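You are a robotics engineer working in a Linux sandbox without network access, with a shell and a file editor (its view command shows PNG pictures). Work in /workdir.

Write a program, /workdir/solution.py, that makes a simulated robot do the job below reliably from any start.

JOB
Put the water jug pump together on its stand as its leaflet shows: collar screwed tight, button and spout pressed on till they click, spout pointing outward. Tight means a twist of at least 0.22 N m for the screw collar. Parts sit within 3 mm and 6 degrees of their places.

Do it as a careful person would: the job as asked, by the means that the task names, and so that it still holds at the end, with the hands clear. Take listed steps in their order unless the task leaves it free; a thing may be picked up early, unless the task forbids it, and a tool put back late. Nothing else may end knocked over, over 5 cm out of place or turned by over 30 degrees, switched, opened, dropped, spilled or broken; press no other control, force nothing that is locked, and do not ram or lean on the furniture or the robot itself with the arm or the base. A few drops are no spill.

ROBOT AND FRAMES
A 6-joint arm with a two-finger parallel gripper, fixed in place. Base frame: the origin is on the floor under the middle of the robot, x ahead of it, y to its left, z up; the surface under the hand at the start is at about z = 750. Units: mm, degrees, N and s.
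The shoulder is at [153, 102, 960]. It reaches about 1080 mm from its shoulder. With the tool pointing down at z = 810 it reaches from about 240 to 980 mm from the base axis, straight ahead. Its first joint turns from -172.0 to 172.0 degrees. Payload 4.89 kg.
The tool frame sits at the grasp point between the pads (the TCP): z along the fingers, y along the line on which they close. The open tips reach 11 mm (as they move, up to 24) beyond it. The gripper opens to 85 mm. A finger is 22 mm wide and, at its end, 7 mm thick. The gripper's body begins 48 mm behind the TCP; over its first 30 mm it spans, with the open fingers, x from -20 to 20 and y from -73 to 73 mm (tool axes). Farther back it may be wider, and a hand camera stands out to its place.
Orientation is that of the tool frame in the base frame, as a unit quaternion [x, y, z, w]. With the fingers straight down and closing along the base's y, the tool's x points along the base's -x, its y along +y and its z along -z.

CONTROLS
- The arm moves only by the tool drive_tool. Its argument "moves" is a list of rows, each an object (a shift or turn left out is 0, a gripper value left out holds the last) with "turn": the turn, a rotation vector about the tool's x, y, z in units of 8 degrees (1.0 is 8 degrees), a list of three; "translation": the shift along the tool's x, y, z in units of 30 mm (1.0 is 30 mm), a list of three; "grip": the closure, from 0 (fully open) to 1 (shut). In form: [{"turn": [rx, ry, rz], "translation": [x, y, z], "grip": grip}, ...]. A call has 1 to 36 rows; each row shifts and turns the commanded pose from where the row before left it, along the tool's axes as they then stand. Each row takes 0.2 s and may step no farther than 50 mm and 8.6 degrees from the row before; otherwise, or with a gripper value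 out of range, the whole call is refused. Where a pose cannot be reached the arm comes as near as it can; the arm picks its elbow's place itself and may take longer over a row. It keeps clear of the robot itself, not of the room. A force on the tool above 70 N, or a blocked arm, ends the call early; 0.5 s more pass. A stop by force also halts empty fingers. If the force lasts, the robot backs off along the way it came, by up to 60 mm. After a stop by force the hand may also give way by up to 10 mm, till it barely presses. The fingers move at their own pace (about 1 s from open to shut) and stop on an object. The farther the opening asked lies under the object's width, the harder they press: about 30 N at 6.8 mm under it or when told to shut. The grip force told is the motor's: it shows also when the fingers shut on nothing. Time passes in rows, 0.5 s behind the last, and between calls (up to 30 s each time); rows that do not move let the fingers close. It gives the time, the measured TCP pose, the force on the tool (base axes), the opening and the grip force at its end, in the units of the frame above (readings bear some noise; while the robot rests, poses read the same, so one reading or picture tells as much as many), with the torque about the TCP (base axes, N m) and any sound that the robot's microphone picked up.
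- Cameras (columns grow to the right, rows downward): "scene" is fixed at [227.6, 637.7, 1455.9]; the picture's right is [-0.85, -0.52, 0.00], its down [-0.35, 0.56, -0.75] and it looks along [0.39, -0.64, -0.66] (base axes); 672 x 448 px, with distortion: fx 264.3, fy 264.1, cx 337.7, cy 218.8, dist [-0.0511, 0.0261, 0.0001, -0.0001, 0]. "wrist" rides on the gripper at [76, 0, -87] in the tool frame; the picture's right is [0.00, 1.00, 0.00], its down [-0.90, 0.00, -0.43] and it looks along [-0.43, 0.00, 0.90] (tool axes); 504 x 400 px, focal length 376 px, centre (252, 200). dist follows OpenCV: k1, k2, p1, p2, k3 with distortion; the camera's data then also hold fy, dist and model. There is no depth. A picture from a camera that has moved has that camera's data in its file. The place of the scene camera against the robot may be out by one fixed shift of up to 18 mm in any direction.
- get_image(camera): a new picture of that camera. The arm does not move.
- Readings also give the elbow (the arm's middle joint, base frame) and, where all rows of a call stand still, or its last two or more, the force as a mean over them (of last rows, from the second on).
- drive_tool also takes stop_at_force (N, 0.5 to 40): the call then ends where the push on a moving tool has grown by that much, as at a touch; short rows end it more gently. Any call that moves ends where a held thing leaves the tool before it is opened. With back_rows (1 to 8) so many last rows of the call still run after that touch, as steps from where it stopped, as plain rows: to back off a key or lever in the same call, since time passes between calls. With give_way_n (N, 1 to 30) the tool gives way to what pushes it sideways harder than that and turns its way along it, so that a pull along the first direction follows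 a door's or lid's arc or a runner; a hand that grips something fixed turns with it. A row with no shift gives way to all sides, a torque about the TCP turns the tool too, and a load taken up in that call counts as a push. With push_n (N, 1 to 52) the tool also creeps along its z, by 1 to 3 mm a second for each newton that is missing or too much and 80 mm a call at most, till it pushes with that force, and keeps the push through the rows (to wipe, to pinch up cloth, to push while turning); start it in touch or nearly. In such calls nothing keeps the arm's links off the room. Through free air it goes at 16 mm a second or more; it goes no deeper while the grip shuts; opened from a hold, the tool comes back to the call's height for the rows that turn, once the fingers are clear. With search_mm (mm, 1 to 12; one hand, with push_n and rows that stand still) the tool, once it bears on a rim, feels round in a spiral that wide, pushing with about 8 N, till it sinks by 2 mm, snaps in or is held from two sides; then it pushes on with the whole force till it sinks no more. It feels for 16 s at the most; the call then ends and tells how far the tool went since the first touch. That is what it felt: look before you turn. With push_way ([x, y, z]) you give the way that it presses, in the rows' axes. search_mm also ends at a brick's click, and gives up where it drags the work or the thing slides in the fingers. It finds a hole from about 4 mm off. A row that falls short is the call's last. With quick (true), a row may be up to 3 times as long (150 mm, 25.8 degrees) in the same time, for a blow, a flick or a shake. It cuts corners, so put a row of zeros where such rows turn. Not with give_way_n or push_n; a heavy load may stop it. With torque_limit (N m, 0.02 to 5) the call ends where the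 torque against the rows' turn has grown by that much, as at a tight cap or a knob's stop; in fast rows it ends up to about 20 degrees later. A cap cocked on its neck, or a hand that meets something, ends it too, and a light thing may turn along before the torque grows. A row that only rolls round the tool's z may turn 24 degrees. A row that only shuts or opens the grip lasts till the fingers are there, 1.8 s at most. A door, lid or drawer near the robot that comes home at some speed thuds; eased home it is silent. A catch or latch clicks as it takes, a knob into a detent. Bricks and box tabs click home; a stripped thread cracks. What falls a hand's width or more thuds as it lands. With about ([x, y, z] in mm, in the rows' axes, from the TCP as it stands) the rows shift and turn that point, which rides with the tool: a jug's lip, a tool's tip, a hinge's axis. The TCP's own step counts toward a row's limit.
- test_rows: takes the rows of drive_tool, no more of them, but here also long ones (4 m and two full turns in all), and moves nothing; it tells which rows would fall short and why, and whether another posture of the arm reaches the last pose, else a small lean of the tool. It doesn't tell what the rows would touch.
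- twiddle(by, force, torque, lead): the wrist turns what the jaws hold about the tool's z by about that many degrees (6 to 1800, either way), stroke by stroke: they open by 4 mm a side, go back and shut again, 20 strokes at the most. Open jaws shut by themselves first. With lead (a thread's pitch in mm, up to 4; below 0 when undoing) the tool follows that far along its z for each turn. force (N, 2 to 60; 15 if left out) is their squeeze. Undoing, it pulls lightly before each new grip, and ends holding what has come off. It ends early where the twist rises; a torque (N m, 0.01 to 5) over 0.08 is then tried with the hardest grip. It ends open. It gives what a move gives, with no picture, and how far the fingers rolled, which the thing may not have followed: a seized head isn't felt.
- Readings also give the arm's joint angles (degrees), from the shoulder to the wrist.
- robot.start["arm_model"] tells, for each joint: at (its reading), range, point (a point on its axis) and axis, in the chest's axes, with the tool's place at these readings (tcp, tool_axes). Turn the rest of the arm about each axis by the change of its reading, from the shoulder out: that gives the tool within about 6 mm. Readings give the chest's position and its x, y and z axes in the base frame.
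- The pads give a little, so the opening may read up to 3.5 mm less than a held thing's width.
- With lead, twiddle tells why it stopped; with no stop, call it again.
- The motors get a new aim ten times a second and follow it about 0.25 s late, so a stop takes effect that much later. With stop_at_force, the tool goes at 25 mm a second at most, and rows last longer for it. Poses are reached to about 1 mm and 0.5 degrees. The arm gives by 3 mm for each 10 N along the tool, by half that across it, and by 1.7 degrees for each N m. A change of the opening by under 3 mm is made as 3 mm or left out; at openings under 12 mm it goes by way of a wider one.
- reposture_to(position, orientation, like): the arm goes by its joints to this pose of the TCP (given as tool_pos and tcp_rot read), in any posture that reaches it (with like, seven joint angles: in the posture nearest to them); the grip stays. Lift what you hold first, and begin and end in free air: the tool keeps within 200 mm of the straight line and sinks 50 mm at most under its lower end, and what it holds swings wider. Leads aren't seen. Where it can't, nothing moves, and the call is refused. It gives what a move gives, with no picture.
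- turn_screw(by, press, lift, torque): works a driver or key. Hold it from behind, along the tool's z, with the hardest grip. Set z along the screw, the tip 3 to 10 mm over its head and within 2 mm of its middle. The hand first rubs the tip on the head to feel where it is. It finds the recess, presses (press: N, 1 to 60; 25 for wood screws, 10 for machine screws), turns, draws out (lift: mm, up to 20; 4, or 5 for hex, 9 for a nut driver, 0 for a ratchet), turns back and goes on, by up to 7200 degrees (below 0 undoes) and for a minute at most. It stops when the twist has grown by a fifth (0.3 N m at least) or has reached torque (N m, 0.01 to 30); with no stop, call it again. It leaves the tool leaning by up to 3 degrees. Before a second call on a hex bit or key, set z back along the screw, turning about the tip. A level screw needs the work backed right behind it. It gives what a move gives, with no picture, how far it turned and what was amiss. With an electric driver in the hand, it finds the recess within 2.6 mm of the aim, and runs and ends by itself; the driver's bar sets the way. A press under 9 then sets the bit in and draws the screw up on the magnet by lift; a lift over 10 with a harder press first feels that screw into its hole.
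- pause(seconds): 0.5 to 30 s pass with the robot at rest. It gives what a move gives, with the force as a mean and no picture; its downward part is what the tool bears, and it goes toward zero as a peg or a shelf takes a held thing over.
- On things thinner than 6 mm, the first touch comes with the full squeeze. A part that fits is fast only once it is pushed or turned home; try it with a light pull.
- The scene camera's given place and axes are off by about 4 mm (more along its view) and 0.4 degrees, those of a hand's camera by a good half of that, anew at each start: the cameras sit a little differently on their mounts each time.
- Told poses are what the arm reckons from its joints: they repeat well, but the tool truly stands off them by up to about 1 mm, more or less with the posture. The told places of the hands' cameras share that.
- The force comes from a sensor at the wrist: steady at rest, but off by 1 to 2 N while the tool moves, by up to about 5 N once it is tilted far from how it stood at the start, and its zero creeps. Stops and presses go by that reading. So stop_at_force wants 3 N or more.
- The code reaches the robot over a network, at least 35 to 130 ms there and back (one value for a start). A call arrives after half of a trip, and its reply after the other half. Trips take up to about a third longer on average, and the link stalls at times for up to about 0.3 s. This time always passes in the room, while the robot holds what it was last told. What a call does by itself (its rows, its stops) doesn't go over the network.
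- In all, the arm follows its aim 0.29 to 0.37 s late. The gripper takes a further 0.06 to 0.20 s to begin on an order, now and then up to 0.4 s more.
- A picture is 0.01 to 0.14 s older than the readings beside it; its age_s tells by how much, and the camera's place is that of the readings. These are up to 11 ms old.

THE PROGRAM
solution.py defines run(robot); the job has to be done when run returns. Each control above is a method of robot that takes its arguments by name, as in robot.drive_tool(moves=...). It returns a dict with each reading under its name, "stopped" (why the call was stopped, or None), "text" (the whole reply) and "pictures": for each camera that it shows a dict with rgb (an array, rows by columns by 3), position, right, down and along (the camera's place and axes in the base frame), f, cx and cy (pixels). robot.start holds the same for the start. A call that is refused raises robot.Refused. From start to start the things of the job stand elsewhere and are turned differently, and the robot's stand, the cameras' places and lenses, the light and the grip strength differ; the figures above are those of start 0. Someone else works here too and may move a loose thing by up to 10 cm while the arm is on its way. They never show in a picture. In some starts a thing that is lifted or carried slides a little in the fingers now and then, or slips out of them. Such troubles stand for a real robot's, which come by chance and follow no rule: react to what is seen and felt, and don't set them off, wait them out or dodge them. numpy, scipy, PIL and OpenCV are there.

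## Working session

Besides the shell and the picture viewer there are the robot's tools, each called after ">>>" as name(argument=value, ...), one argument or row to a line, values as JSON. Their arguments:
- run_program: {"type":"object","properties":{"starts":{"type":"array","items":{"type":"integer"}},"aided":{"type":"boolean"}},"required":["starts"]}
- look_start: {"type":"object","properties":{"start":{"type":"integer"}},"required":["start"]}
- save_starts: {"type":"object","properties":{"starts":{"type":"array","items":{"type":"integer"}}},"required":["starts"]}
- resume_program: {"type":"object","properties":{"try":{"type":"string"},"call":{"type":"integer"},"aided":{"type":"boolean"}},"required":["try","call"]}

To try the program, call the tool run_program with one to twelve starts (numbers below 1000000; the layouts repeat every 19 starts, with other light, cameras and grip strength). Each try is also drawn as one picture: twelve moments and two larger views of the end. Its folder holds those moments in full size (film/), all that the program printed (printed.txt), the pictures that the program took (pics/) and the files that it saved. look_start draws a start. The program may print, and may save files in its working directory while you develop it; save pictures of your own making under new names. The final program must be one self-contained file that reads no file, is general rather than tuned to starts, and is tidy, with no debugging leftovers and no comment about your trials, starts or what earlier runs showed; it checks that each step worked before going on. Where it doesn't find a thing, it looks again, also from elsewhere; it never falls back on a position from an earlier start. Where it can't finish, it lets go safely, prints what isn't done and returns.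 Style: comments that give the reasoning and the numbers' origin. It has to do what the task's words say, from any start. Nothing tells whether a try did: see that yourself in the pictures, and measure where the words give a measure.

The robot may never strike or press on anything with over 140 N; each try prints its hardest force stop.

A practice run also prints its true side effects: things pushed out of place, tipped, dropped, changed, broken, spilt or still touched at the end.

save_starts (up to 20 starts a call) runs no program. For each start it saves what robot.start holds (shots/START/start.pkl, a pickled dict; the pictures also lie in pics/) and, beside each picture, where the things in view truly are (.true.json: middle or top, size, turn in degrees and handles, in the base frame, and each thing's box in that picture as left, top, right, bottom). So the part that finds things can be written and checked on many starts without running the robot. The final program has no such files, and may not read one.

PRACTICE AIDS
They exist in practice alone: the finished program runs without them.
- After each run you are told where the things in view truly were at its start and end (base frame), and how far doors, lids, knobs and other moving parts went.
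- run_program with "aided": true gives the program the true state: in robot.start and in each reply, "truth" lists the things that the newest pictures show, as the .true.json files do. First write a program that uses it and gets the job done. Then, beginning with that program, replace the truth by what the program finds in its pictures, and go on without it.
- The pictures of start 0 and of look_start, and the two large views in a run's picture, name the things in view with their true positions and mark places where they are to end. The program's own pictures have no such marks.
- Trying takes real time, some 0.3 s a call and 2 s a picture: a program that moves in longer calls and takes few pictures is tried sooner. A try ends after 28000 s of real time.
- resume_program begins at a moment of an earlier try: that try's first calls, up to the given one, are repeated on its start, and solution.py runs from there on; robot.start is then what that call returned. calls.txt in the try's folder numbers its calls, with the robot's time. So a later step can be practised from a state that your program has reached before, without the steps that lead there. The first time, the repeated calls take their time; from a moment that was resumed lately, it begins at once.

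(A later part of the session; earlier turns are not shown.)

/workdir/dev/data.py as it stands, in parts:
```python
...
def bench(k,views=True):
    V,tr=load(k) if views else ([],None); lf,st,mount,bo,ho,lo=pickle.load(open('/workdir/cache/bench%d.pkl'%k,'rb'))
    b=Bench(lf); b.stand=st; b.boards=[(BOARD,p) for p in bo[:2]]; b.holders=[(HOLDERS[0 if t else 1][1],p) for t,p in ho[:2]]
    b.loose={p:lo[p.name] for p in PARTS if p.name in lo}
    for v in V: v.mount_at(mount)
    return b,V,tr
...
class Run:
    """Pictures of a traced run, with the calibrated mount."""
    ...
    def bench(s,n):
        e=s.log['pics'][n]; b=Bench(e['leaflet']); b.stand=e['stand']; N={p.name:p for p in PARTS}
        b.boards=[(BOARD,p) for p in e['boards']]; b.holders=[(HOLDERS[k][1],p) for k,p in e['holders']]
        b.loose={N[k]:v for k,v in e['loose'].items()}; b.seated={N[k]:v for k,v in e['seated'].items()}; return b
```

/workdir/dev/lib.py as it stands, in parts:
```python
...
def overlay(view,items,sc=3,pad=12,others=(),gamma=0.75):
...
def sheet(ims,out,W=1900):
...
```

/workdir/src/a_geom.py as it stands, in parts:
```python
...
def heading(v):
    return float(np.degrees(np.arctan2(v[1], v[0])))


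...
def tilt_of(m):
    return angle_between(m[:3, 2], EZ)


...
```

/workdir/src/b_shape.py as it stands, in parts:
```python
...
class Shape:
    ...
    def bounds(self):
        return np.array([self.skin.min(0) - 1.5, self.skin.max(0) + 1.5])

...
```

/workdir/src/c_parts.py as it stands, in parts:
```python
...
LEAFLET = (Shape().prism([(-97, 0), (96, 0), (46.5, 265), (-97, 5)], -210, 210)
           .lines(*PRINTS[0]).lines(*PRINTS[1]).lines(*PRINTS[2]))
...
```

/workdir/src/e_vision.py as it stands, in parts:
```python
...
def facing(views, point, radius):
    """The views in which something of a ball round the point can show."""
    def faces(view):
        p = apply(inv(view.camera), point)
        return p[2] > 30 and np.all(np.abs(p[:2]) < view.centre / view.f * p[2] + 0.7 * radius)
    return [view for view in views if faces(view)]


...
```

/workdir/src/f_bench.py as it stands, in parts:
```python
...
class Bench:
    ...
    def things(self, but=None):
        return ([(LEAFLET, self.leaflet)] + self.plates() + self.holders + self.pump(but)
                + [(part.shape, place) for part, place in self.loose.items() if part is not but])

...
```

>>> run_program(
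  starts=[87,95,96,97,98,99,100,101,102,103,104,105],
  aided=true,
)

```text
start 87: the program ran to its end; ended at 728 s after 402 calls; force stops 0; side effects: none; picture: runs/035_start87/film.png
truly, at the start (base frame, mm): pump stand middle [646.0, -25.0, 790.0], turned -97.0 degrees; neck bung middle [631.0, 379.0, 758.0], turned 140.0 degrees; pump body middle [474.0, 29.0, 778.0], turned -145.0 degrees; riser tube middle [546.0, 207.0, 792.0], turned 146.0 degrees; valve ring middle [778.0, 268.0, 757.0], turned -103.0 degrees; pump spring middle [660.0, 216.0, 790.0], turned -165.0 degrees; pump bellows middle [631.0, -203.0, 790.0], turned 160.0 degrees; screw collar middle [524.0, -194.0, 765.0], turned -55.0 degrees; press button middle [545.0, -465.0, 759.0], turned -152.0 degrees; pump spout middle [696.0, -297.0, 808.0], turned -92.0 degrees; spout board middle [642.0, -261.0, 764.0], turned -92.0 degrees
truly, at the end (base frame, mm): pump stand middle [646.0, -25.0, 790.0], turned -97.0 degrees; pump body middle [645.0, -32.0, 821.0], turned -98.0 degrees; pump bellows middle [649.0, -12.0, 876.0], turned 174.0 degrees; screw collar middle [648.0, -11.0, 847.0], turned 105.0 degrees; press button middle [649.0, -12.0, 908.0], turned -107.0 degrees; pump spout middle [634.0, -107.0, 866.0], turned -99.0 degrees; pump leaflet middle [878.0, -22.0, 883.0], turned -90.0 degrees; pump parts board middle [606.0, 205.0, 770.0], turned -89.0 degrees; spout board middle [643.0, -261.0, 764.0], turned -92.0 degrees
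The pump is together.

start 95: the program ran to its end; ended at 348 s after 210 calls; force stops 0; side effects: none; picture: runs/035_start95/film.png
truly, at the start (base frame, mm): pump stand middle [641.0, -75.0, 790.0], turned -71.0 degrees; neck bung middle [615.0, 273.0, 762.0], turned 123.0 degrees; pump body middle [733.0, 245.0, 787.0], turned 148.0 degrees; riser tube middle [626.0, 349.0, 784.0], turned -124.0 degrees; valve ring middle [563.0, 118.0, 765.0], turned -31.0 degrees; pump spring middle [478.0, 191.0, 782.0], turned -27.0 degrees; pump bellows middle [587.0, -401.0, 790.0], turned 161.0 degrees; screw collar middle [745.0, -361.0, 766.0], turned -79.0 degrees; press button middle [468.0, -260.0, 759.0], turned -175.0 degrees; pump spout middle [688.0, -345.0, 808.0], turned -85.0 degrees; pump parts board middle [636.0, 159.0, 770.0], turned -90.0 degrees; pump leaflet middle [875.0, -61.0, 883.0], turned -92.0 degrees; spout board middle [630.0, -315.0, 764.0], turned -85.0 degrees
truly, at the end (base frame, mm): pump stand middle [641.0, -75.0, 790.0], turned -71.0 degrees; pump body middle [643.0, -81.0, 822.0], turned -71.0 degrees; riser tube middle [637.0, -62.0, 816.0], turned -149.0 degrees; valve ring middle [563.0, 118.0, 765.0], turned -31.0 degrees; pump spring middle [478.0, 191.0, 782.0], turned -27.0 degrees; pump bellows middle [587.0, -401.0, 790.0], turned 161.0 degrees; screw collar middle [745.0, -361.0, 766.0], turned -79.0 degrees; press button middle [468.0, -260.0, 759.0], turned -175.0 degrees; pump spout middle [688.0, -345.0, 808.0], turned -85.0 degrees; pump leaflet middle [875.0, -61.0, 883.0], turned -92.0 degrees; pump parts board middle [636.0, 159.0, 770.0], turned -90.0 degrees
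Trying again: the valve ring was hemmed in
Trying again: the valve ring was hemmed in
Trying again: the valve ring was hemmed in
Trying again: the valve ring was hemmed in
Trying again: the valve ring was hemmed in
Trying again: the valve ring was hemmed in
Trying again: the valve ring was hemmed in
Trying again: the valve ring was hemmed in
Trying again: the valve ring was hemmed in
Trying again: the valve ring was hemmed in
Not done: valve ring, pump spring, pump bellows, screw collar, press button, pump spout

start 96: the program ran to its end; ended at 875 s after 504 calls; force stops 0; side effects: none; picture: runs/035_start96/film.png
truly, at the start (base frame, mm): pump stand middle [686.0, 79.0, 790.0], turned -98.0 degrees; neck bung middle [527.0, 85.0, 758.0], turned 107.0 degrees; pump body middle [650.0, 384.0, 786.0], turned 101.0 degrees; riser tube middle [555.0, 217.0, 784.0], turned 100.0 degrees; valve ring middle [497.0, 237.0, 757.0], turned 24.0 degrees; pump spring middle [895.0, 406.0, 782.0], turned 128.0 degrees; pump bellows middle [483.0, -38.0, 782.0], turned 11.0 degrees; screw collar middle [651.0, -294.0, 764.0], turned 93.0 degrees; press button middle [891.0, -312.0, 759.0], turned -65.0 degrees; pump spout middle [712.0, -207.0, 808.0], turned -93.0 degrees; spout board middle [659.0, -170.0, 764.0], turned -93.0 degrees; pump leaflet middle [893.0, 69.0, 883.0], turned -90.0 degrees
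truly, at the end (base frame, mm): pump stand middle [634.0, 42.0, 790.0], turned -99.0 degrees; pump body middle [633.0, 36.0, 821.0], turned -98.0 degrees; pump bellows middle [636.0, 57.0, 876.0], turned 30.0 degrees; screw collar middle [636.0, 57.0, 847.0], turned -11.0 degrees; press button middle [636.0, 57.0, 908.0], turned -22.0 degrees; pump spout middle [622.0, -39.0, 866.0], turned -99.0 degrees; spout board middle [659.0, -170.0, 764.0], turned -93.0 degrees; pump leaflet middle [893.0, 69.0, 883.0], turned -90.0 degrees
Trying again: the press button slipped out of the fingers
The pump is together.

start 97: the program ran to its end; ended at 704 s after 398 calls; force stops 0; side effects: none; picture: runs/035_start97/film.png
truly, at the start (base frame, mm): pump stand middle [700.0, -170.0, 790.0], turned -95.0 degrees; neck bung middle [537.0, -12.0, 758.0], turned -179.0 degrees; pump body middle [612.0, 182.0, 780.0], turned 160.0 degrees; riser tube middle [823.0, 208.0, 784.0], turned -16.0 degrees; valve ring middle [746.0, 156.0, 765.0], turned -24.0 degrees; pump spring middle [821.0, 40.0, 790.0], turned -46.0 degrees; pump bellows middle [678.0, -424.0, 790.0], turned -154.0 degrees; screw collar middle [544.0, -424.0, 760.0], turned -173.0 degrees; press button middle [674.0, -514.0, 767.0], turned -15.0 degrees; pump spout middle [770.0, -449.0, 808.0], turned -90.0 degrees; spout board middle [715.0, -415.0, 764.0], turned -90.0 degrees; pump parts board middle [724.0, 76.0, 770.0], turned -91.0 degrees; pump leaflet middle [967.0, -185.0, 883.0], turned -93.0 degrees
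truly, at the end (base frame, mm): pump stand middle [700.0, -170.0, 790.0], turned -95.0 degrees; pump body middle [700.0, -176.0, 821.0], turned -94.0 degrees; pump bellows middle [702.0, -155.0, 876.0], turned -121.0 degrees; screw collar middle [701.0, -155.0, 847.0], turned 34.0 degrees; press button middle [702.0, -155.0, 908.0], turned 16.0 degrees; pump spout middle [695.0, -252.0, 866.0], turned -94.0 degrees; pump parts board middle [724.0, 76.0, 770.0], turned -91.0 degrees; pump leaflet middle [967.0, -185.0, 883.0], turned -93.0 degrees
The pump is together.

start 98: the program ran to its end; ended at 791 s after 447 calls; force stops 0; side effects: none; picture: runs/035_start98/film.png
truly, at the start (base frame, mm): pump stand middle [650.0, 76.0, 790.0], turned -87.0 degrees; neck bung middle [510.0, 392.0, 764.0], turned -143.0 degrees; pump body middle [478.0, 281.0, 778.0], turned 7.0 degrees; riser tube middle [812.0, 358.0, 784.0], turned -99.0 degrees; valve ring middle [660.0, 280.0, 765.0], turned 14.0 degrees; pump spring middle [497.0, 65.0, 782.0], turned -138.0 degrees; pump bellows middle [466.0, 142.0, 782.0], turned 23.0 degrees; screw collar middle [529.0, -267.0, 765.0], turned -29.0 degrees; press button middle [440.0, -76.0, 759.0], turned 62.0 degrees; pump spout middle [676.0, -211.0, 808.0], turned -92.0 degrees; pump leaflet middle [857.0, 68.0, 883.0], turned -87.0 degrees; spout board middle [622.0, -174.0, 764.0], turned -92.0 degrees; pump parts board middle [615.0, 315.0, 770.0], turned -90.0 degrees
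truly, at the end (base frame, mm): pump stand middle [650.0, 76.0, 790.0], turned -87.0 degrees; pump body middle [650.0, 70.0, 821.0], turned -86.0 degrees; pump bellows middle [649.0, 91.0, 876.0], turned 9.0 degrees; screw collar middle [649.0, 91.0, 847.0], turned -103.0 degrees; press button middle [649.0, 91.0, 908.0], turned 78.0 degrees; pump spout middle [655.0, -6.0, 866.0], turned -87.0 degrees; pump leaflet middle [857.0, 68.0, 883.0], turned -87.0 degrees; pump parts board middle [615.0, 315.0, 770.0], turned -90.0 degrees; spout board middle [622.0, -174.0, 764.0], turned -92.0 degrees
Trying again: the screw collar slipped out of the fingers
The pump is together.

start 99: the program ran to its end; ended at 859 s after 488 calls; force stops 0; side effects: none; picture: runs/035_start99/film.png
truly, at the start (base frame, mm): pump stand middle [694.0, -215.0, 790.0], turned -88.0 degrees; neck bung middle [736.0, 156.0, 758.0], turned -77.0 degrees; pump body middle [529.0, 9.0, 781.0], turned -129.0 degrees; riser tube middle [678.0, -30.0, 792.0], turned 106.0 degrees; valve ring middle [920.0, 41.0, 757.0], turned -105.0 degrees; pump spring middle [508.0, -131.0, 782.0], turned -60.0 degrees; pump bellows middle [548.0, -225.0, 782.0], turned 7.0 degrees; screw collar middle [571.0, -661.0, 760.0], turned 96.0 degrees; press button middle [527.0, -455.0, 759.0], turned -165.0 degrees; pump spout middle [738.0, -470.0, 808.0], turned -88.0 degrees; spout board middle [682.0, -437.0, 764.0], turned -88.0 degrees
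truly, at the end (base frame, mm): pump stand middle [670.0, -234.0, 790.0], turned -87.0 degrees; pump body middle [670.0, -239.0, 821.0], turned -86.0 degrees; pump bellows middle [668.0, -219.0, 876.0], turned 24.0 degrees; screw collar middle [668.0, -219.0, 847.0], turned -54.0 degrees; press button middle [668.0, -219.0, 908.0], turned -134.0 degrees; pump spout middle [674.0, -315.0, 866.0], turned -88.0 degrees; pump parts board middle [665.0, 15.0, 770.0], turned -90.0 degrees; pump leaflet middle [914.0, -219.0, 883.0], turned -89.0 degrees
Trying again: the valve ring slipped out of the fingers
Trying again: the pump spring slipped out of the fingers
The pump is together.

start 100: the program ran to its end; ended at 726 s after 401 calls; force stops 0; side effects: none; picture: runs/035_start100/film.png
truly, at the start (base frame, mm): pump stand middle [675.0, 45.0, 790.0], turned -90.0 degrees; neck bung middle [718.0, 422.0, 758.0], turned 91.0 degrees; pump body middle [557.0, 233.0, 786.0], turned -174.0 degrees; riser tube middle [558.0, 134.0, 784.0], turned 167.0 degrees; valve ring middle [799.0, 284.0, 757.0], turned -2.0 degrees; pump spring middle [887.0, 325.0, 782.0], turned 142.0 degrees; pump bellows middle [585.0, -285.0, 790.0], turned -16.0 degrees; screw collar middle [541.0, -33.0, 760.0], turned -117.0 degrees; press button middle [851.0, -281.0, 759.0], turned 166.0 degrees; pump spout middle [735.0, -282.0, 808.0], turned -95.0 degrees; spout board middle [683.0, -243.0, 764.0], turned -95.0 degrees
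truly, at the end (base frame, mm): pump stand middle [675.0, 45.0, 790.0], turned -90.0 degrees; pump body middle [675.0, 38.0, 821.0], turned -90.0 degrees; pump bellows middle [676.0, 59.0, 876.0], turned 16.0 degrees; screw collar middle [675.0, 59.0, 847.0], turned 56.0 degrees; press button middle [676.0, 59.0, 908.0], turned -164.0 degrees; pump spout middle [676.0, -38.0, 866.0], turned -89.0 degrees; pump parts board middle [665.0, 265.0, 770.0], turned -90.0 degrees; pump leaflet middle [915.0, 14.0, 883.0], turned -87.0 degrees
The pump is together.

start 101: the program ran to its end; ended at 714 s after 425 calls; force stops 0; side effects: none; picture: runs/035_start101/film.png
truly, at the start (base frame, mm): pump stand middle [742.0, 70.0, 790.0], turned -103.0 degrees; neck bung middle [747.0, 303.0, 766.0], turned -78.0 degrees; pump body middle [644.0, 314.0, 786.0], turned -73.0 degrees; riser tube middle [873.0, 476.0, 784.0], turned -48.0 degrees; valve ring middle [757.0, 219.0, 765.0], turned -38.0 degrees; pump spring middle [937.0, 366.0, 782.0], turned 39.0 degrees; pump bellows middle [815.0, -125.0, 790.0], turned -19.0 degrees; screw collar middle [681.0, -150.0, 768.0], turned -2.0 degrees; press button middle [545.0, -190.0, 759.0], turned 25.0 degrees; pump spout middle [772.0, -216.0, 808.0], turned -90.0 degrees; pump parts board middle [715.0, 315.0, 770.0], turned -90.0 degrees
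truly, at the end (base frame, mm): pump stand middle [742.0, 70.0, 790.0], turned -103.0 degrees; pump body middle [741.0, 66.0, 822.0], turned -104.0 degrees; riser tube middle [755.0, 28.0, 784.0], turned 78.0 degrees; valve ring middle [757.0, 219.0, 765.0], turned -38.0 degrees; pump spring middle [937.0, 366.0, 782.0], turned 39.0 degrees; pump bellows middle [815.0, -125.0, 790.0], turned -19.0 degrees; screw collar middle [681.0, -150.0, 768.0], turned -2.0 degrees; press button middle [545.0, -190.0, 759.0], turned 25.0 degrees; pump spout middle [772.0, -216.0, 808.0], turned -90.0 degrees; pump leaflet middle [974.0, 65.0, 883.0], turned -90.0 degrees; pump parts board middle [715.0, 315.0, 770.0], turned -90.0 degrees; spout board middle [717.0, -182.0, 764.0], turned -90.0 degrees
Trying again: the riser tube slipped out of the fingers
Trying again: the riser tube was hemmed in
Trying again: the riser tube was hemmed in
Trying again: the riser tube was hemmed in
Trying again: the riser tube was hemmed in
Trying again: the riser tube was hemmed in
Not done: riser tube, valve ring, pump spring, pump bellows, screw collar, press button, pump spout

start 102: the program ran to its end; ended at 2006 s after 1416 calls; force stops 0; side effects: none; picture: runs/035_start102/film.png
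truly, at the start (base frame, mm): pump stand middle [731.0, 333.0, 790.0], turned -37.0 degrees; neck bung middle [503.0, 253.0, 758.0], turned 140.0 degrees; pump body middle [401.0, 464.0, 783.0], turned -61.0 degrees; riser tube middle [493.0, 666.0, 784.0], turned 103.0 degrees; valve ring middle [414.0, 573.0, 757.0], turned 60.0 degrees; pump spring middle [548.0, 523.0, 790.0], turned -59.0 degrees; pump bellows middle [815.0, 75.0, 790.0], turned -155.0 degrees; screw collar middle [744.0, 116.0, 764.0], turned -55.0 degrees; press button middle [604.0, 236.0, 759.0], turned -146.0 degrees; pump spout middle [961.0, 149.0, 808.0], turned -40.0 degrees; pump parts board middle [549.0, 478.0, 770.0], turned -49.0 degrees
truly, at the end (base frame, mm): pump stand middle [731.0, 333.0, 790.0], turned -36.0 degrees; pump body middle [736.0, 330.0, 822.0], turned -36.0 degrees; pump bellows middle [720.0, 342.0, 876.0], turned -125.0 degrees; screw collar middle [744.0, 116.0, 764.0], turned -55.0 degrees; press button middle [604.0, 236.0, 759.0], turned -146.0 degrees; pump spout middle [961.0, 149.0, 808.0], turned -40.0 degrees; pump leaflet middle [845.0, 503.0, 883.0], turned -45.0 degrees; pump parts board middle [549.0, 478.0, 770.0], turned -49.0 degrees
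Trying again: the pump body slipped out of the fingers
Trying again: the screw collar is not in sight
Trying again: the screw collar is not in sight
Trying again: the screw collar is not in sight
Trying again: the screw collar is not in sight
Trying again: the screw collar is not in sight
Trying again: the screw collar is not in sight
Trying again: the screw collar is not in sight
Trying again: the screw collar is not in sight
Trying again: the screw collar is not in sight
Trying again: the screw collar is not in sight
Not done: screw collar, press button, pump spout

start 103: the program ran to its end; ended at 792 s after 426 calls; force stops 0; side effects: none; picture: runs/035_start103/film.png
truly, at the start (base frame, mm): pump stand middle [631.0, -27.0, 790.0], turned -96.0 degrees; neck bung middle [420.0, 189.0, 758.0], turned 9.0 degrees; pump body middle [662.0, 171.0, 786.0], turned 62.0 degrees; riser tube middle [664.0, 301.0, 792.0], turned 39.0 degrees; valve ring middle [549.0, 337.0, 757.0], turned 65.0 degrees; pump spring middle [514.0, 32.0, 782.0], turned -11.0 degrees; pump bellows middle [672.0, -199.0, 790.0], turned 85.0 degrees; screw collar middle [462.0, -265.0, 760.0], turned 167.0 degrees; press button middle [616.0, -325.0, 767.0], turned 73.0 degrees; pump spout middle [691.0, -314.0, 808.0], turned -93.0 degrees; pump parts board middle [629.0, 204.0, 770.0], turned -89.0 degrees
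truly, at the end (base frame, mm): pump stand middle [631.0, -27.0, 790.0], turned -96.0 degrees; pump body middle [630.0, -33.0, 821.0], turned -97.0 degrees; pump bellows middle [633.0, -13.0, 876.0], turned 101.0 degrees; screw collar middle [633.0, -13.0, 847.0], turned 25.0 degrees; press button middle [633.0, -13.0, 908.0], turned 86.0 degrees; pump spout middle [621.0, -109.0, 866.0], turned -98.0 degrees; pump parts board middle [629.0, 204.0, 770.0], turned -89.0 degrees; pump leaflet middle [878.0, 3.0, 883.0], turned -91.0 degrees
The pump is together.

start 104: the program ran to its end; ended at 779 s after 449 calls; force stops 0; side effects: none; picture: runs/035_start104/film.png
truly, at the start (base frame, mm): pump stand middle [778.0, -16.0, 790.0], turned -99.0 degrees; neck bung middle [939.0, 424.0, 758.0], turned 114.0 degrees; pump body middle [580.0, 246.0, 778.0], turned -114.0 degrees; riser tube middle [644.0, -6.0, 784.0], turned 39.0 degrees; valve ring middle [872.0, 244.0, 762.0], turned 78.0 degrees; pump spring middle [569.0, 96.0, 782.0], turned -178.0 degrees; pump bellows middle [909.0, -255.0, 772.0], turned -92.0 degrees; screw collar middle [527.0, -184.0, 760.0], turned 169.0 degrees; press button middle [701.0, -272.0, 767.0], turned 10.0 degrees; pump spout middle [810.0, -298.0, 808.0], turned -91.0 degrees
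truly, at the end (base frame, mm): pump stand middle [778.0, -16.0, 790.0], turned -99.0 degrees; pump body middle [778.0, -22.0, 821.0], turned -99.0 degrees; pump bellows middle [780.0, -2.0, 876.0], turned -66.0 degrees; screw collar middle [781.0, -2.0, 847.0], turned 15.0 degrees; press button middle [780.0, -2.0, 908.0], turned 40.0 degrees; pump spout middle [766.0, -97.0, 866.0], turned -99.0 degrees; pump parts board middle [765.0, 215.0, 770.0], turned -90.0 degrees; pump leaflet middle [1022.0, -43.0, 883.0], turned -87.0 degrees; spout board middle [756.0, -262.0, 764.0], turned -91.0 degrees
The pump is together.

start 105: the program ran to its end; ended at 782 s after 430 calls; force stops 0; side effects: none; picture: runs/035_start105/film.png
truly, at the start (base frame, mm): pump stand middle [552.0, 544.0, 790.0], turned -45.0 degrees; neck bung middle [317.0, 908.0, 758.0], turned 145.0 degrees; pump body middle [375.0, 605.0, 786.0], turned 135.0 degrees; riser tube middle [457.0, 942.0, 784.0], turned -26.0 degrees; valve ring middle [363.0, 781.0, 765.0], turned -2.0 degrees; pump spring middle [664.0, 476.0, 782.0], turned 125.0 degrees; pump bellows middle [554.0, 249.0, 782.0], turned 150.0 degrees; screw collar middle [659.0, 278.0, 768.0], turned 69.0 degrees; press button middle [749.0, 228.0, 767.0], turned 109.0 degrees; pump spout middle [792.0, 368.0, 808.0], turned -45.0 degrees
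truly, at the end (base frame, mm): pump stand middle [552.0, 544.0, 790.0], turned -45.0 degrees; pump body middle [555.0, 541.0, 821.0], turned -44.0 degrees; pump bellows middle [541.0, 556.0, 876.0], turned 177.0 degrees; screw collar middle [540.0, 555.0, 847.0], turned -115.0 degrees; press button middle [541.0, 556.0, 908.0], turned -159.0 degrees; pump spout middle [611.0, 488.0, 866.0], turned -43.0 degrees; pump leaflet middle [704.0, 715.0, 883.0], turned -42.0 degrees; pump parts board middle [388.0, 694.0, 770.0], turned -45.0 degrees
Trying again: the neck bung is no longer where it was
The pump is together.
```

```bash
cd /workdir && grep -A14 "> fit valve ring" runs/035_start95/trace.txt | cut -c1-190 | head -24; grep -E "explore" runs/035_start95/trace.txt; echo; grep -A60 "> fit riser" runs/035_start101/trace.txt | cut -c1-190 | head -70; echo;  grep -E "explore" runs/035_start102/trace.txt; grep -A24 "> fit screw" runs/035_start102/trace.txt | cut -c1-190 | head -24
```

```text
 129  40   54 > fit valve ring
 136  42   54   locate valve ring [563.4 117.8 757.3] t0.9 y-60 ERR [ 0.3 -0.2 -0.7] tilt 1/0
 136  42   55   > drag valve ring
 136  42   55   drag valve ring 
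 136  42   55   ! take valve ring Trouble('the valve ring was hemmed in')
 136  42   55 ! fit valve ring Trouble('the valve ring was hemmed in')
 136  42   55 > fit valve ring
 144  44   55   locate valve ring [563.3 117.8 756.8] t0.6 y0 ERR [ 0.2 -0.2 -1.2] tilt 1/0
 144  44   55   > drag valve ring
 144  44   55   drag valve ring 
 144  44   55   ! take valve ring Trouble('the valve ring was hemmed in')
 144  44   55 ! fit valve ring Trouble('the valve ring was hemmed in')
 144  44   55 > fit valve ring
 152  46   55   locate valve ring [563.2 117.8 758. ] t0.9 y0 ERR [ 0.1 -0.3  0. ] tilt 1/0
 152  46   56   > drag valve ring
 152  46   56   drag valve ring 
 152  46   56   ! take valve ring Trouble('the valve ring was hemmed in')
 152  46   56 ! fit valve ring Trouble('the valve ring was hemmed in')
 152  46   56 > fit valve ring
 160  48   56   locate valve ring [563.1 117.8 757.9] t0.6 y0 ERR [ 0.  -0.2 -0.1] tilt 1/0
 160  48   56   > drag valve ring
 160  48   56   drag valve ring 
 160  48   56   ! take valve ring Trouble('the valve ring was hemmed in')
 160  48   56 ! fit valve ring Trouble('the valve ring was hemmed in')
   0   0    0 > explore 
  35  16   41 explore  stand [635.7 -60.5 749.9] t0.0 y-71 mount [-2.1  1.8  1.7] boards 2 missing []

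 100  32   48 > fit riser tube
 107  34   48   locate riser tube [872.9 476.  751.7] t0.2 y0 ERR [-0.2 -0.1  1.7] tilt 0/0
 115  35   50   take riser tube gap 12.0 force 25 slant 10 pose [23. 10. -1.  7.]
 117  36   50   in_fingers [-0.1  0.1  0. ] [ 0.  -0.3 -0. ] 0.74 ERR [-0.2 -0.2  1.5] tilt 0/1
 119  36   50   drive  False tcp [790.9 175.9 937.5] F [-0.7, -0.4, 0.6] T [0.06, -0.06, 0.01] gap 4.0/0.1 stopped in row 14: the held thing left the tool; the command []
 121  36   50   ! line_up riser tube True Trouble('the riser tube slipped out of the fingers')
 121  36   50   ! insert riser tube Trouble('the riser tube slipped out of the fingers')
 121  36   50 ! fit riser tube Trouble('the riser tube slipped out of the fingers')
 121  36   50 > fit riser tube
 134  40   50   locate riser tube [820.6 217.5 756.6] t84.0 y-106 ERR [ 0.3 -0.3  1.1] tilt 84/83
 134  40   51   > drag riser tube
 139  40   51     drive 4 False tcp [822.7 172.1 797.2] F [-0.4, 0.1, 1.0] T [-0.01, -0.02, 0.0] gap 0.0/29.7 stopped in row 16: the force on the tool changed by as much  []
 140  40   51     drive 3 True tcp [850.3 199.8 784. ] F [0.0, -1.0, 0.2] T [0.14, 0.0, 0.0] gap 0.0/29.7  []
 141  40   51   drag riser tube 
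 141  40   51   ! take riser tube Trouble('the riser tube was hemmed in')
 141  40   51 ! fit riser tube Trouble('the riser tube was hemmed in')
 141  40   51 > fit riser tube
 150  42   51   locate riser tube [823.3 221.2 756.3] t83.8 y-87 ERR [-0.  -0.4  1. ] tilt 84/83
 150  42   51   > drag riser tube
 155  42   51     drive 4 False tcp [828.4 176.2 796.8] F [-0.3, -0.6, 1.0] T [0.09, -0.03, 0.0] gap 0.0/27.4 stopped in row 16: the force on the tool changed by as much  []
 156  42   51     drive 3 True tcp [848.8 212.  782. ] F [-0.2, -1.1, 0.0] T [0.16, -0.02, -0.01] gap 0.0/28.1  []
 157  42   51   drag riser tube 
 157  42   51   ! take riser tube Trouble('the riser tube was hemmed in')
 157  42   51 ! fit riser tube Trouble('the riser tube was hemmed in')
 157  42   51 > fit riser tube
 166  44   52   locate riser tube [823.3 221.5 756.4] t83.8 y-86 ERR [ 0.  -0.1  1.1] tilt 84/83
 166  44   52   > drag riser tube
 171  44   52     drive 4 False tcp [828.9 176.2 797.2] F [-0.3, -0.7, 1.4] T [0.1, -0.03, -0.01] gap 0.0/26.3 stopped in row 16: the force on the tool changed by as much  []
 172  44   52     drive 3 True tcp [848.7 212.  780.1] F [-0.2, -0.4, 0.0] T [0.06, -0.03, 0.0] gap 0.0/26.5  []
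 173  44   52   drag riser tube 
 173  44   52   ! take riser tube Trouble('the riser tube was hemmed in')
 173  44   52 ! fit riser tube Trouble('the riser tube was hemmed in')
 173  44   52 > fit riser tube
 182  46   52   locate riser tube [823.  222.4 756.3] t84.0 y-86 ERR [-0.2 -0.2  0.8] tilt 84/83
 182  46   52   > drag riser tube
 187  46   52     drive 4 False tcp [828.9 177.  797.1] F [-0.1, -0.5, 1.2] T [0.07, -0.01, 0.0] gap 0.0/23.7 stopped in row 15: the force on the tool changed by as much  []
 188  46   52     drive 3 True tcp [848.9 212.7 782.9] F [-0.5, -1.3, -0.2] T [0.17, -0.07, 0.01] gap 0.0/23.7  []
 189  46   52   drag riser tube 
 189  46   52   ! take riser tube Trouble('the riser tube was hemmed in')
 189  46   52 ! fit riser tube Trouble('the riser tube was hemmed in')
 189  46   52 > fit riser tube
 198  48   53   locate riser tube [825.  223.5 755.6] t83.9 y-86 ERR [ 0.1 -0.9  0.2] tilt 84/83
 198  48   53   > drag riser tube
 203  48   53     drive 4 False tcp [832.  177.9 797. ] F [0.7, -1.0, 1.0] T [0.13, 0.09, 0.01] gap 0.0/26.6 stopped in row 14: the force on the tool changed by as much  []
 204  48   53     drive 3 True tcp [852.  213.9 796.7] F [-0.3, -2.2, 2.8] T [0.11, -0.14, 0.01] gap 0.0/26.7  []
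 205  48   53   drag riser tube 
 205  48   53   ! take riser tube Trouble('the riser tube was hemmed in')
 205  48   53 ! fit riser tube Trouble('the riser tube was hemmed in')
 205  48   53 > fit riser tube
 214  50   53   locate riser tube [832.4 254.7 756.1] t77.7 y-73 ERR [ 0.6 -3.6  3.3] tilt 78/83
 227  52   54   take riser tube gap 12.0 force 23 slant 90 pose [ 5. 16. -1. 71.]
 229  53   54   in_fingers [ 0.5  0.5 -1.8] [-0.1 -0.2  0.5] 0.82 ERR [-0.1  0.6  2.6] tilt 84/84
 229  53   54   insert riser tube False at [-188.6   41.4   30.9] t83.6 y28
 229  53   54   > set_down 
 233  53   55     drive 4 False tcp [582.3 143.5 780.5] F [0.0, -0.5, 0.5] T [0.08, 0.0, 0.0] gap 11.5/23.0 stopped in row 25: the force on the tool changed by as much  []
 235  53   55   set_down  
 235  53   55 fit riser tube False
 235  53   55 > fit riser tube
 244  55   55   locate riser tube [526.9 112.2 754.9] t83.1 y-37 ERR [ 0.2  0.9 -0.1] tilt 83/83
 252  56   56   take riser tube gap 12.0 force 26 slant 60 pose [  6. -20.  -9. -23.]
 254  57   56   in_fingers [ 0.9  0.7 -0.8] [-0.3  1.9  0.6] 0.67 ERR [0.5 0.5 1.5] tilt 84/83
 258  58   56   in_fingers [-0.5  0.   1.2] [ 0.   0.1 -0.1] 0.77 ERR [0.8 0.5 0.6] tilt 0/0
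 258  58   56   ! follow_stand  Trouble('the stand is not in sight')
 261  59   56   line_up riser tube True False
 265  60   56   in_fingers [ 0.1  0.2 -0. ] [-0.  -0.2  0.1] 0.73 ERR [0.3 0.3 1.3] tilt 0/0
 265  60   57   ! follow_stand  Trouble('the stand is not in sight')
 268  61   57   line_up riser tube True False
 272  62   57   in_fingers [-0.  -0.2  0.3] [ 0.1  0.6 -0.2] 0.75 ERR [-0.5  0.8  1.4] tilt 0/0
 272  62   57   ! follow_stand  Trouble('the stand is not in sight')
 275  63   57   line_up riser tube True False

   0   0    0 > explore 
  41  18   35 explore  stand [719.1 342.6 749.9] t0.0 y-36 mount [-2.1 -1.  -0.8] boards 2 missing ['screw collar']
 295  82   66 > fit screw collar
 318  92   66   survey 0 10
 318  92   68   find screw collar 0.00 
 340 102   68   survey 1 10
 340 102   70   find screw collar 0.00 
 364 112   70   survey 2 10
 364 112   73   find screw collar 0.00 
 386 122   74   survey 3 10
 386 122   75   find screw collar 0.00 
 408 132   76   survey 4 10
 408 132   77   find screw collar 0.00 
 408 132   77   ! locate screw collar Trouble('the screw collar is not in sight')
 408 132   77   ! take screw collar Trouble('the screw collar is not in sight')
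 408 132   77 ! fit screw collar Trouble('the screw collar is not in sight')
 408 132   77 > fit screw collar
 430 142   78   survey 0 10
 430 142   80   find screw collar 0.00 
 452 152   81   survey 1 10
 452 152   82   find screw collar 0.00 
 475 162   83   survey 2 10
 475 162   86   find screw collar 0.00 
 497 172   86   survey 3 10
 497 172   88   find screw collar 0.00 
 518 182   89   survey 4 10
```

```bash
cd /workdir && cat > /tmp/a.py <<'EOF'
exec(open('/workdir/dev/data.py').read())
ims=[]
R=Run('035_start95'); b=R.bench(42); print('95 boards',[p[:3,3] for _,p in b.boards],'holders',[(s.bounds[1,2],p[:3,3]) for s,p in b.holders]); print({p.name:(T[:3,3],tilt_of(T)) for p,T in b.loose.items()}); print('leaflet',b.leaflet[:3,3],heading(b.leaflet[:3,0]))
for n in (41,42):
    ims.append(overlay(R(n),[t for t in b.things() if t[0] is not LEAFLET],sc=1,pad=500))
R=Run('035_start101'); b=R.bench(40); print('101 leaflet',b.leaflet[:3,3],heading(b.leaflet[:3,0])); print({p.name:(T[:3,3],tilt_of(T)) for p,T in b.loose.items()})
for n in (39,40,58,60):
    b=R.bench(n); ims.append(overlay(R(n),[t for t in b.things() if t[0] is not LEAFLET],sc=1,pad=500))
R=Run('035_start102'); b=R.bench(92); print('102 boards',[p[:3,3] for _,p in b.boards],'holders',[(s.bounds[1,2],p[:3,3]) for s,p in b.holders]); print({p.name:(T[:3,3],tilt_of(T)) for p,T in b.loose.items()})
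for n in range(83,93):
    if facing([R(n)],np.array([744,116,764.]),30): ims.append(overlay(R(n),[t for t in b.things() if t[0] is not LEAFLET],sc=1,pad=500))
sheet(ims,'/workdir/pics/a.png',W=2020)
EOF
OMP_NUM_THREADS=1 python3 /tmp/a.py;  sed -n '/^ 275  63/,$p' runs/035_start101/trace.txt | cut -c1-190 | head -60
```

```text
95 boards [array([ 630.58, -315.47,  750.02]), array([636.18, 158.84, 750.  ])] holders [(np.float64(29.5), array([ 685.05, -310.25,  750.01])), (np.float64(41.5), array([686.04, 213.63, 750.  ]))]
{'screw collar': (array([ 742.58, -360.54,  758.51]), 12.740806015092245), 'press button': (array([ 466.9 , -259.68,  753.37]), 0.7230550311579012), 'valve ring': (array([562.88, 117.47, 760.27]), 1.3391611137217225), 'pump spout': (array([ 684.49, -309.8 ,  768.12]), 2.4855778955520305), 'pump bellows': (array([ 586.39, -400.2 ,  760.66]), 0.20677941110344497), 'pump spring': (array([565.73, 119.53, 761.62]), 34.18977399653869)}
leaflet [877.57 -61.05 750.  ] -92.79286641275405
101 leaflet [976.15  64.81 750.  ] -90.62735886451382
{'screw collar': (array([ 680.1 , -149.4 ,  759.59]), 1.4281799451125043), 'press button': (array([ 545.76, -188.51,  750.65]), 7.468413275366582), 'valve ring': (array([756.92, 218.95, 759.96]), 2.733546198248638), 'pump spout': (array([ 771.54, -180.88,  767.2 ]), 2.8146480237300664), 'pump bellows': (array([ 814.7 , -124.55,  760.11]), 0.20633924763361827), 'pump spring': (array([936.56, 366.3 , 751.91]), 0.001199880069608524), 'riser tube': (array([820.86, 217.45, 755.72]), 82.48522649714451)}
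102 boards [array([899.97, 129.69, 749.98]), array([548.29, 478.96, 750.01])] holders [(np.float64(29.5), array([935.33, 172.09, 749.98])), (np.float64(41.5), array([550.41, 552.63, 750.01]))]
{'press button': (array([604.05, 236.87, 750.95]), 1.7580309813830177), 'pump spout': (array([934.18, 171.93, 767.43]), 3.0960144383127637)}
 275  63   57   line_up riser tube True False
 279  64   58   in_fingers [ 0.1  0.1 -0.3] [-0.  -0.7  0.1] 0.72 ERR [-0.7  0.1  1.1] tilt 1/1
 279  64   58   ! follow_stand  Trouble('the stand is not in sight')
 282  65   58   line_up riser tube True False
 286  66   58   in_fingers [-0.  -0.2  0.2] [ 0.1  0.2 -0.2] 0.73 ERR [-0.5  0.5  1.5] tilt 0/0
 286  66   58   ! follow_stand  Trouble('the stand is not in sight')
 289  67   58   line_up riser tube True False
 293  68   59   in_fingers [-0.  -0.   0.1] [ 0.   0.3 -0. ] 0.76 ERR [0.2 0.6 1.2] tilt 0/1
 293  68   59   ! follow_stand  Trouble('the stand is not in sight')
 296  69   59   line_up riser tube True False
 300  70   59   in_fingers [ 0.2  0.2 -0.5] [-0.1 -0.6  0.1] 0.69 ERR [0.  0.1 1.8] tilt 0/0
 300  70   59   ! follow_stand  Trouble('the stand is not in sight')
 303  71   60   line_up riser tube True False
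 304  71   60   insert riser tube False at [ 39.6 -97.1 256.2] t61.3 y80
 304  71   60   > set_down 
 307  71   61     drive 4 False tcp [595.   45.6 777.7] F [0.2, -0.3, -1.0] T [0.1, 0.08, -0.01] gap 12.0/25.9 stopped in row 24: the force on the tool changed by as much  []
 309  71   61   set_down  
 309  71   61 fit riser tube False
 309  71   61 > fit riser tube
 318  73   61   locate riser tube [525.9  86.4 755.4] t83.3 y-98 ERR [-0.1  0.2  0.4] tilt 83/83
 326  74   61   take riser tube gap 12.0 force 27 slant 60 pose [-13. -22.   7.  17.]
 328  75   61   in_fingers [ 0.9 -0.4 -0.1] [ 0.3  2.5 -0.6] 0.74 ERR [ 0.3 -0.4  0.1] tilt 85/84
 332  76   62   in_fingers [-1.4  0.6  2.2] [-0.3 -5.2  0.6] 0.78 ERR [ 1.3 -0.1  1. ] tilt 5/6
 332  76   62   ! follow_stand  Trouble('the stand is not in sight')
 335  77   62   line_up riser tube True False
 339  78   62   in_fingers [-0.5  0.2  0.5] [-0.  -1.6  0.1] 0.67 ERR [-0.1  1.5  1.1] tilt 2/1
 339  78   62   follow_stand  gone 120.6
 339  78   62   line_up riser tube True False
 343  79   62   in_fingers [ 0.9 -0.1 -1.3] [ 0.1  1.6 -0.1] 0.76 ERR [ 0.4 -0.2  0.6] tilt 1/1
 343  79   63   follow_stand  gone 122.4
 343  79   63   line_up riser tube True False
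 347  80   63   in_fingers [-0.5 -0.   0.8] [ 0.  -0.4 -0.1] 0.79 ERR [1.2 0.4 1.2] tilt 0/1
 347  80   63   follow_stand  gone 124.5
 347  80   63   line_up riser tube True False
 351  81   63   in_fingers [ 0.3 -0.  -0.5] [ 0.   0.3 -0.1] 0.73 ERR [0.3 0.3 1.2] tilt 0/1
 351  81   64   follow_stand  gone 126.8
 351  81   64   line_up riser tube True False
 355  82   64   in_fingers [0.  0.1 0. ] [-0.1 -0.   0.2] 0.78 ERR [0.3 0.  1.2] tilt 0/1
 355  82   64   ! follow_stand  Trouble('the stand is not in sight')
 358  83   65   follow_stand  gone 138.4
 358  83   65   line_up riser tube True False
 359  83   65   insert riser tube False at [ 122.6 -164.1  253.9] t57.1 y62
 359  83   65   > set_down 
 362  83   65     drive 4 False tcp [795.3   3.1 802.8] F [-0.1, -1.8, -0.4] T [0.19, 0.09, 0.04] gap 12.0/25.5 stopped in row 8: the force on the tool changed by as much a []
 364  83   65   set_down  
 364  83   65 fit riser tube False
 364  83   65 > fit riser tube
 371  85   66   find riser tube 0.26 [758.9   8.7 751.5] t26.8 y-180
 376  87   70   find riser tube 0.44 [736.9  19.9 757. ] t61.0 y-24
 383  89   70   find riser tube 0.29 [771.    7.9 780.8] t116.9 y-36
 388  91   74   find riser tube 0.44 [737.6  21.4 756. ] t60.4 y-24
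 395  93   74   find riser tube 0.00 
 407  97   79   find riser tube 0.00 
 407  97   79   locate riser tube [733.7  29.7 769.5] t71.3 y-34 ERR [ 0.5 -0.2 -4.5] tilt 71/83
 415  98   79   take riser tube gap 12.0 force 28 slant 60 pose [-14. -21.   7.  18.]
 417  99   79   in_fingers [ 0.7  0.3 -1.5] [-0.1  0.6  0.3] 0.70 ERR [-0.1 -0.3  2.2] tilt 83/83
 417  99   79   insert riser tube False at [  78.4 -222.1   54.2] t82.9 y55
 417  99   79   > set_down 
 421  99   80     drive 4 False tcp [792.7  26.8 803. ] F [0.1, 0.2, -0.8] T [-0.04, 0.06, 0.03] gap 12.0/28.3 stopped in row 10: the force on the tool changed by as much  []
 423  99   80   set_down  
```

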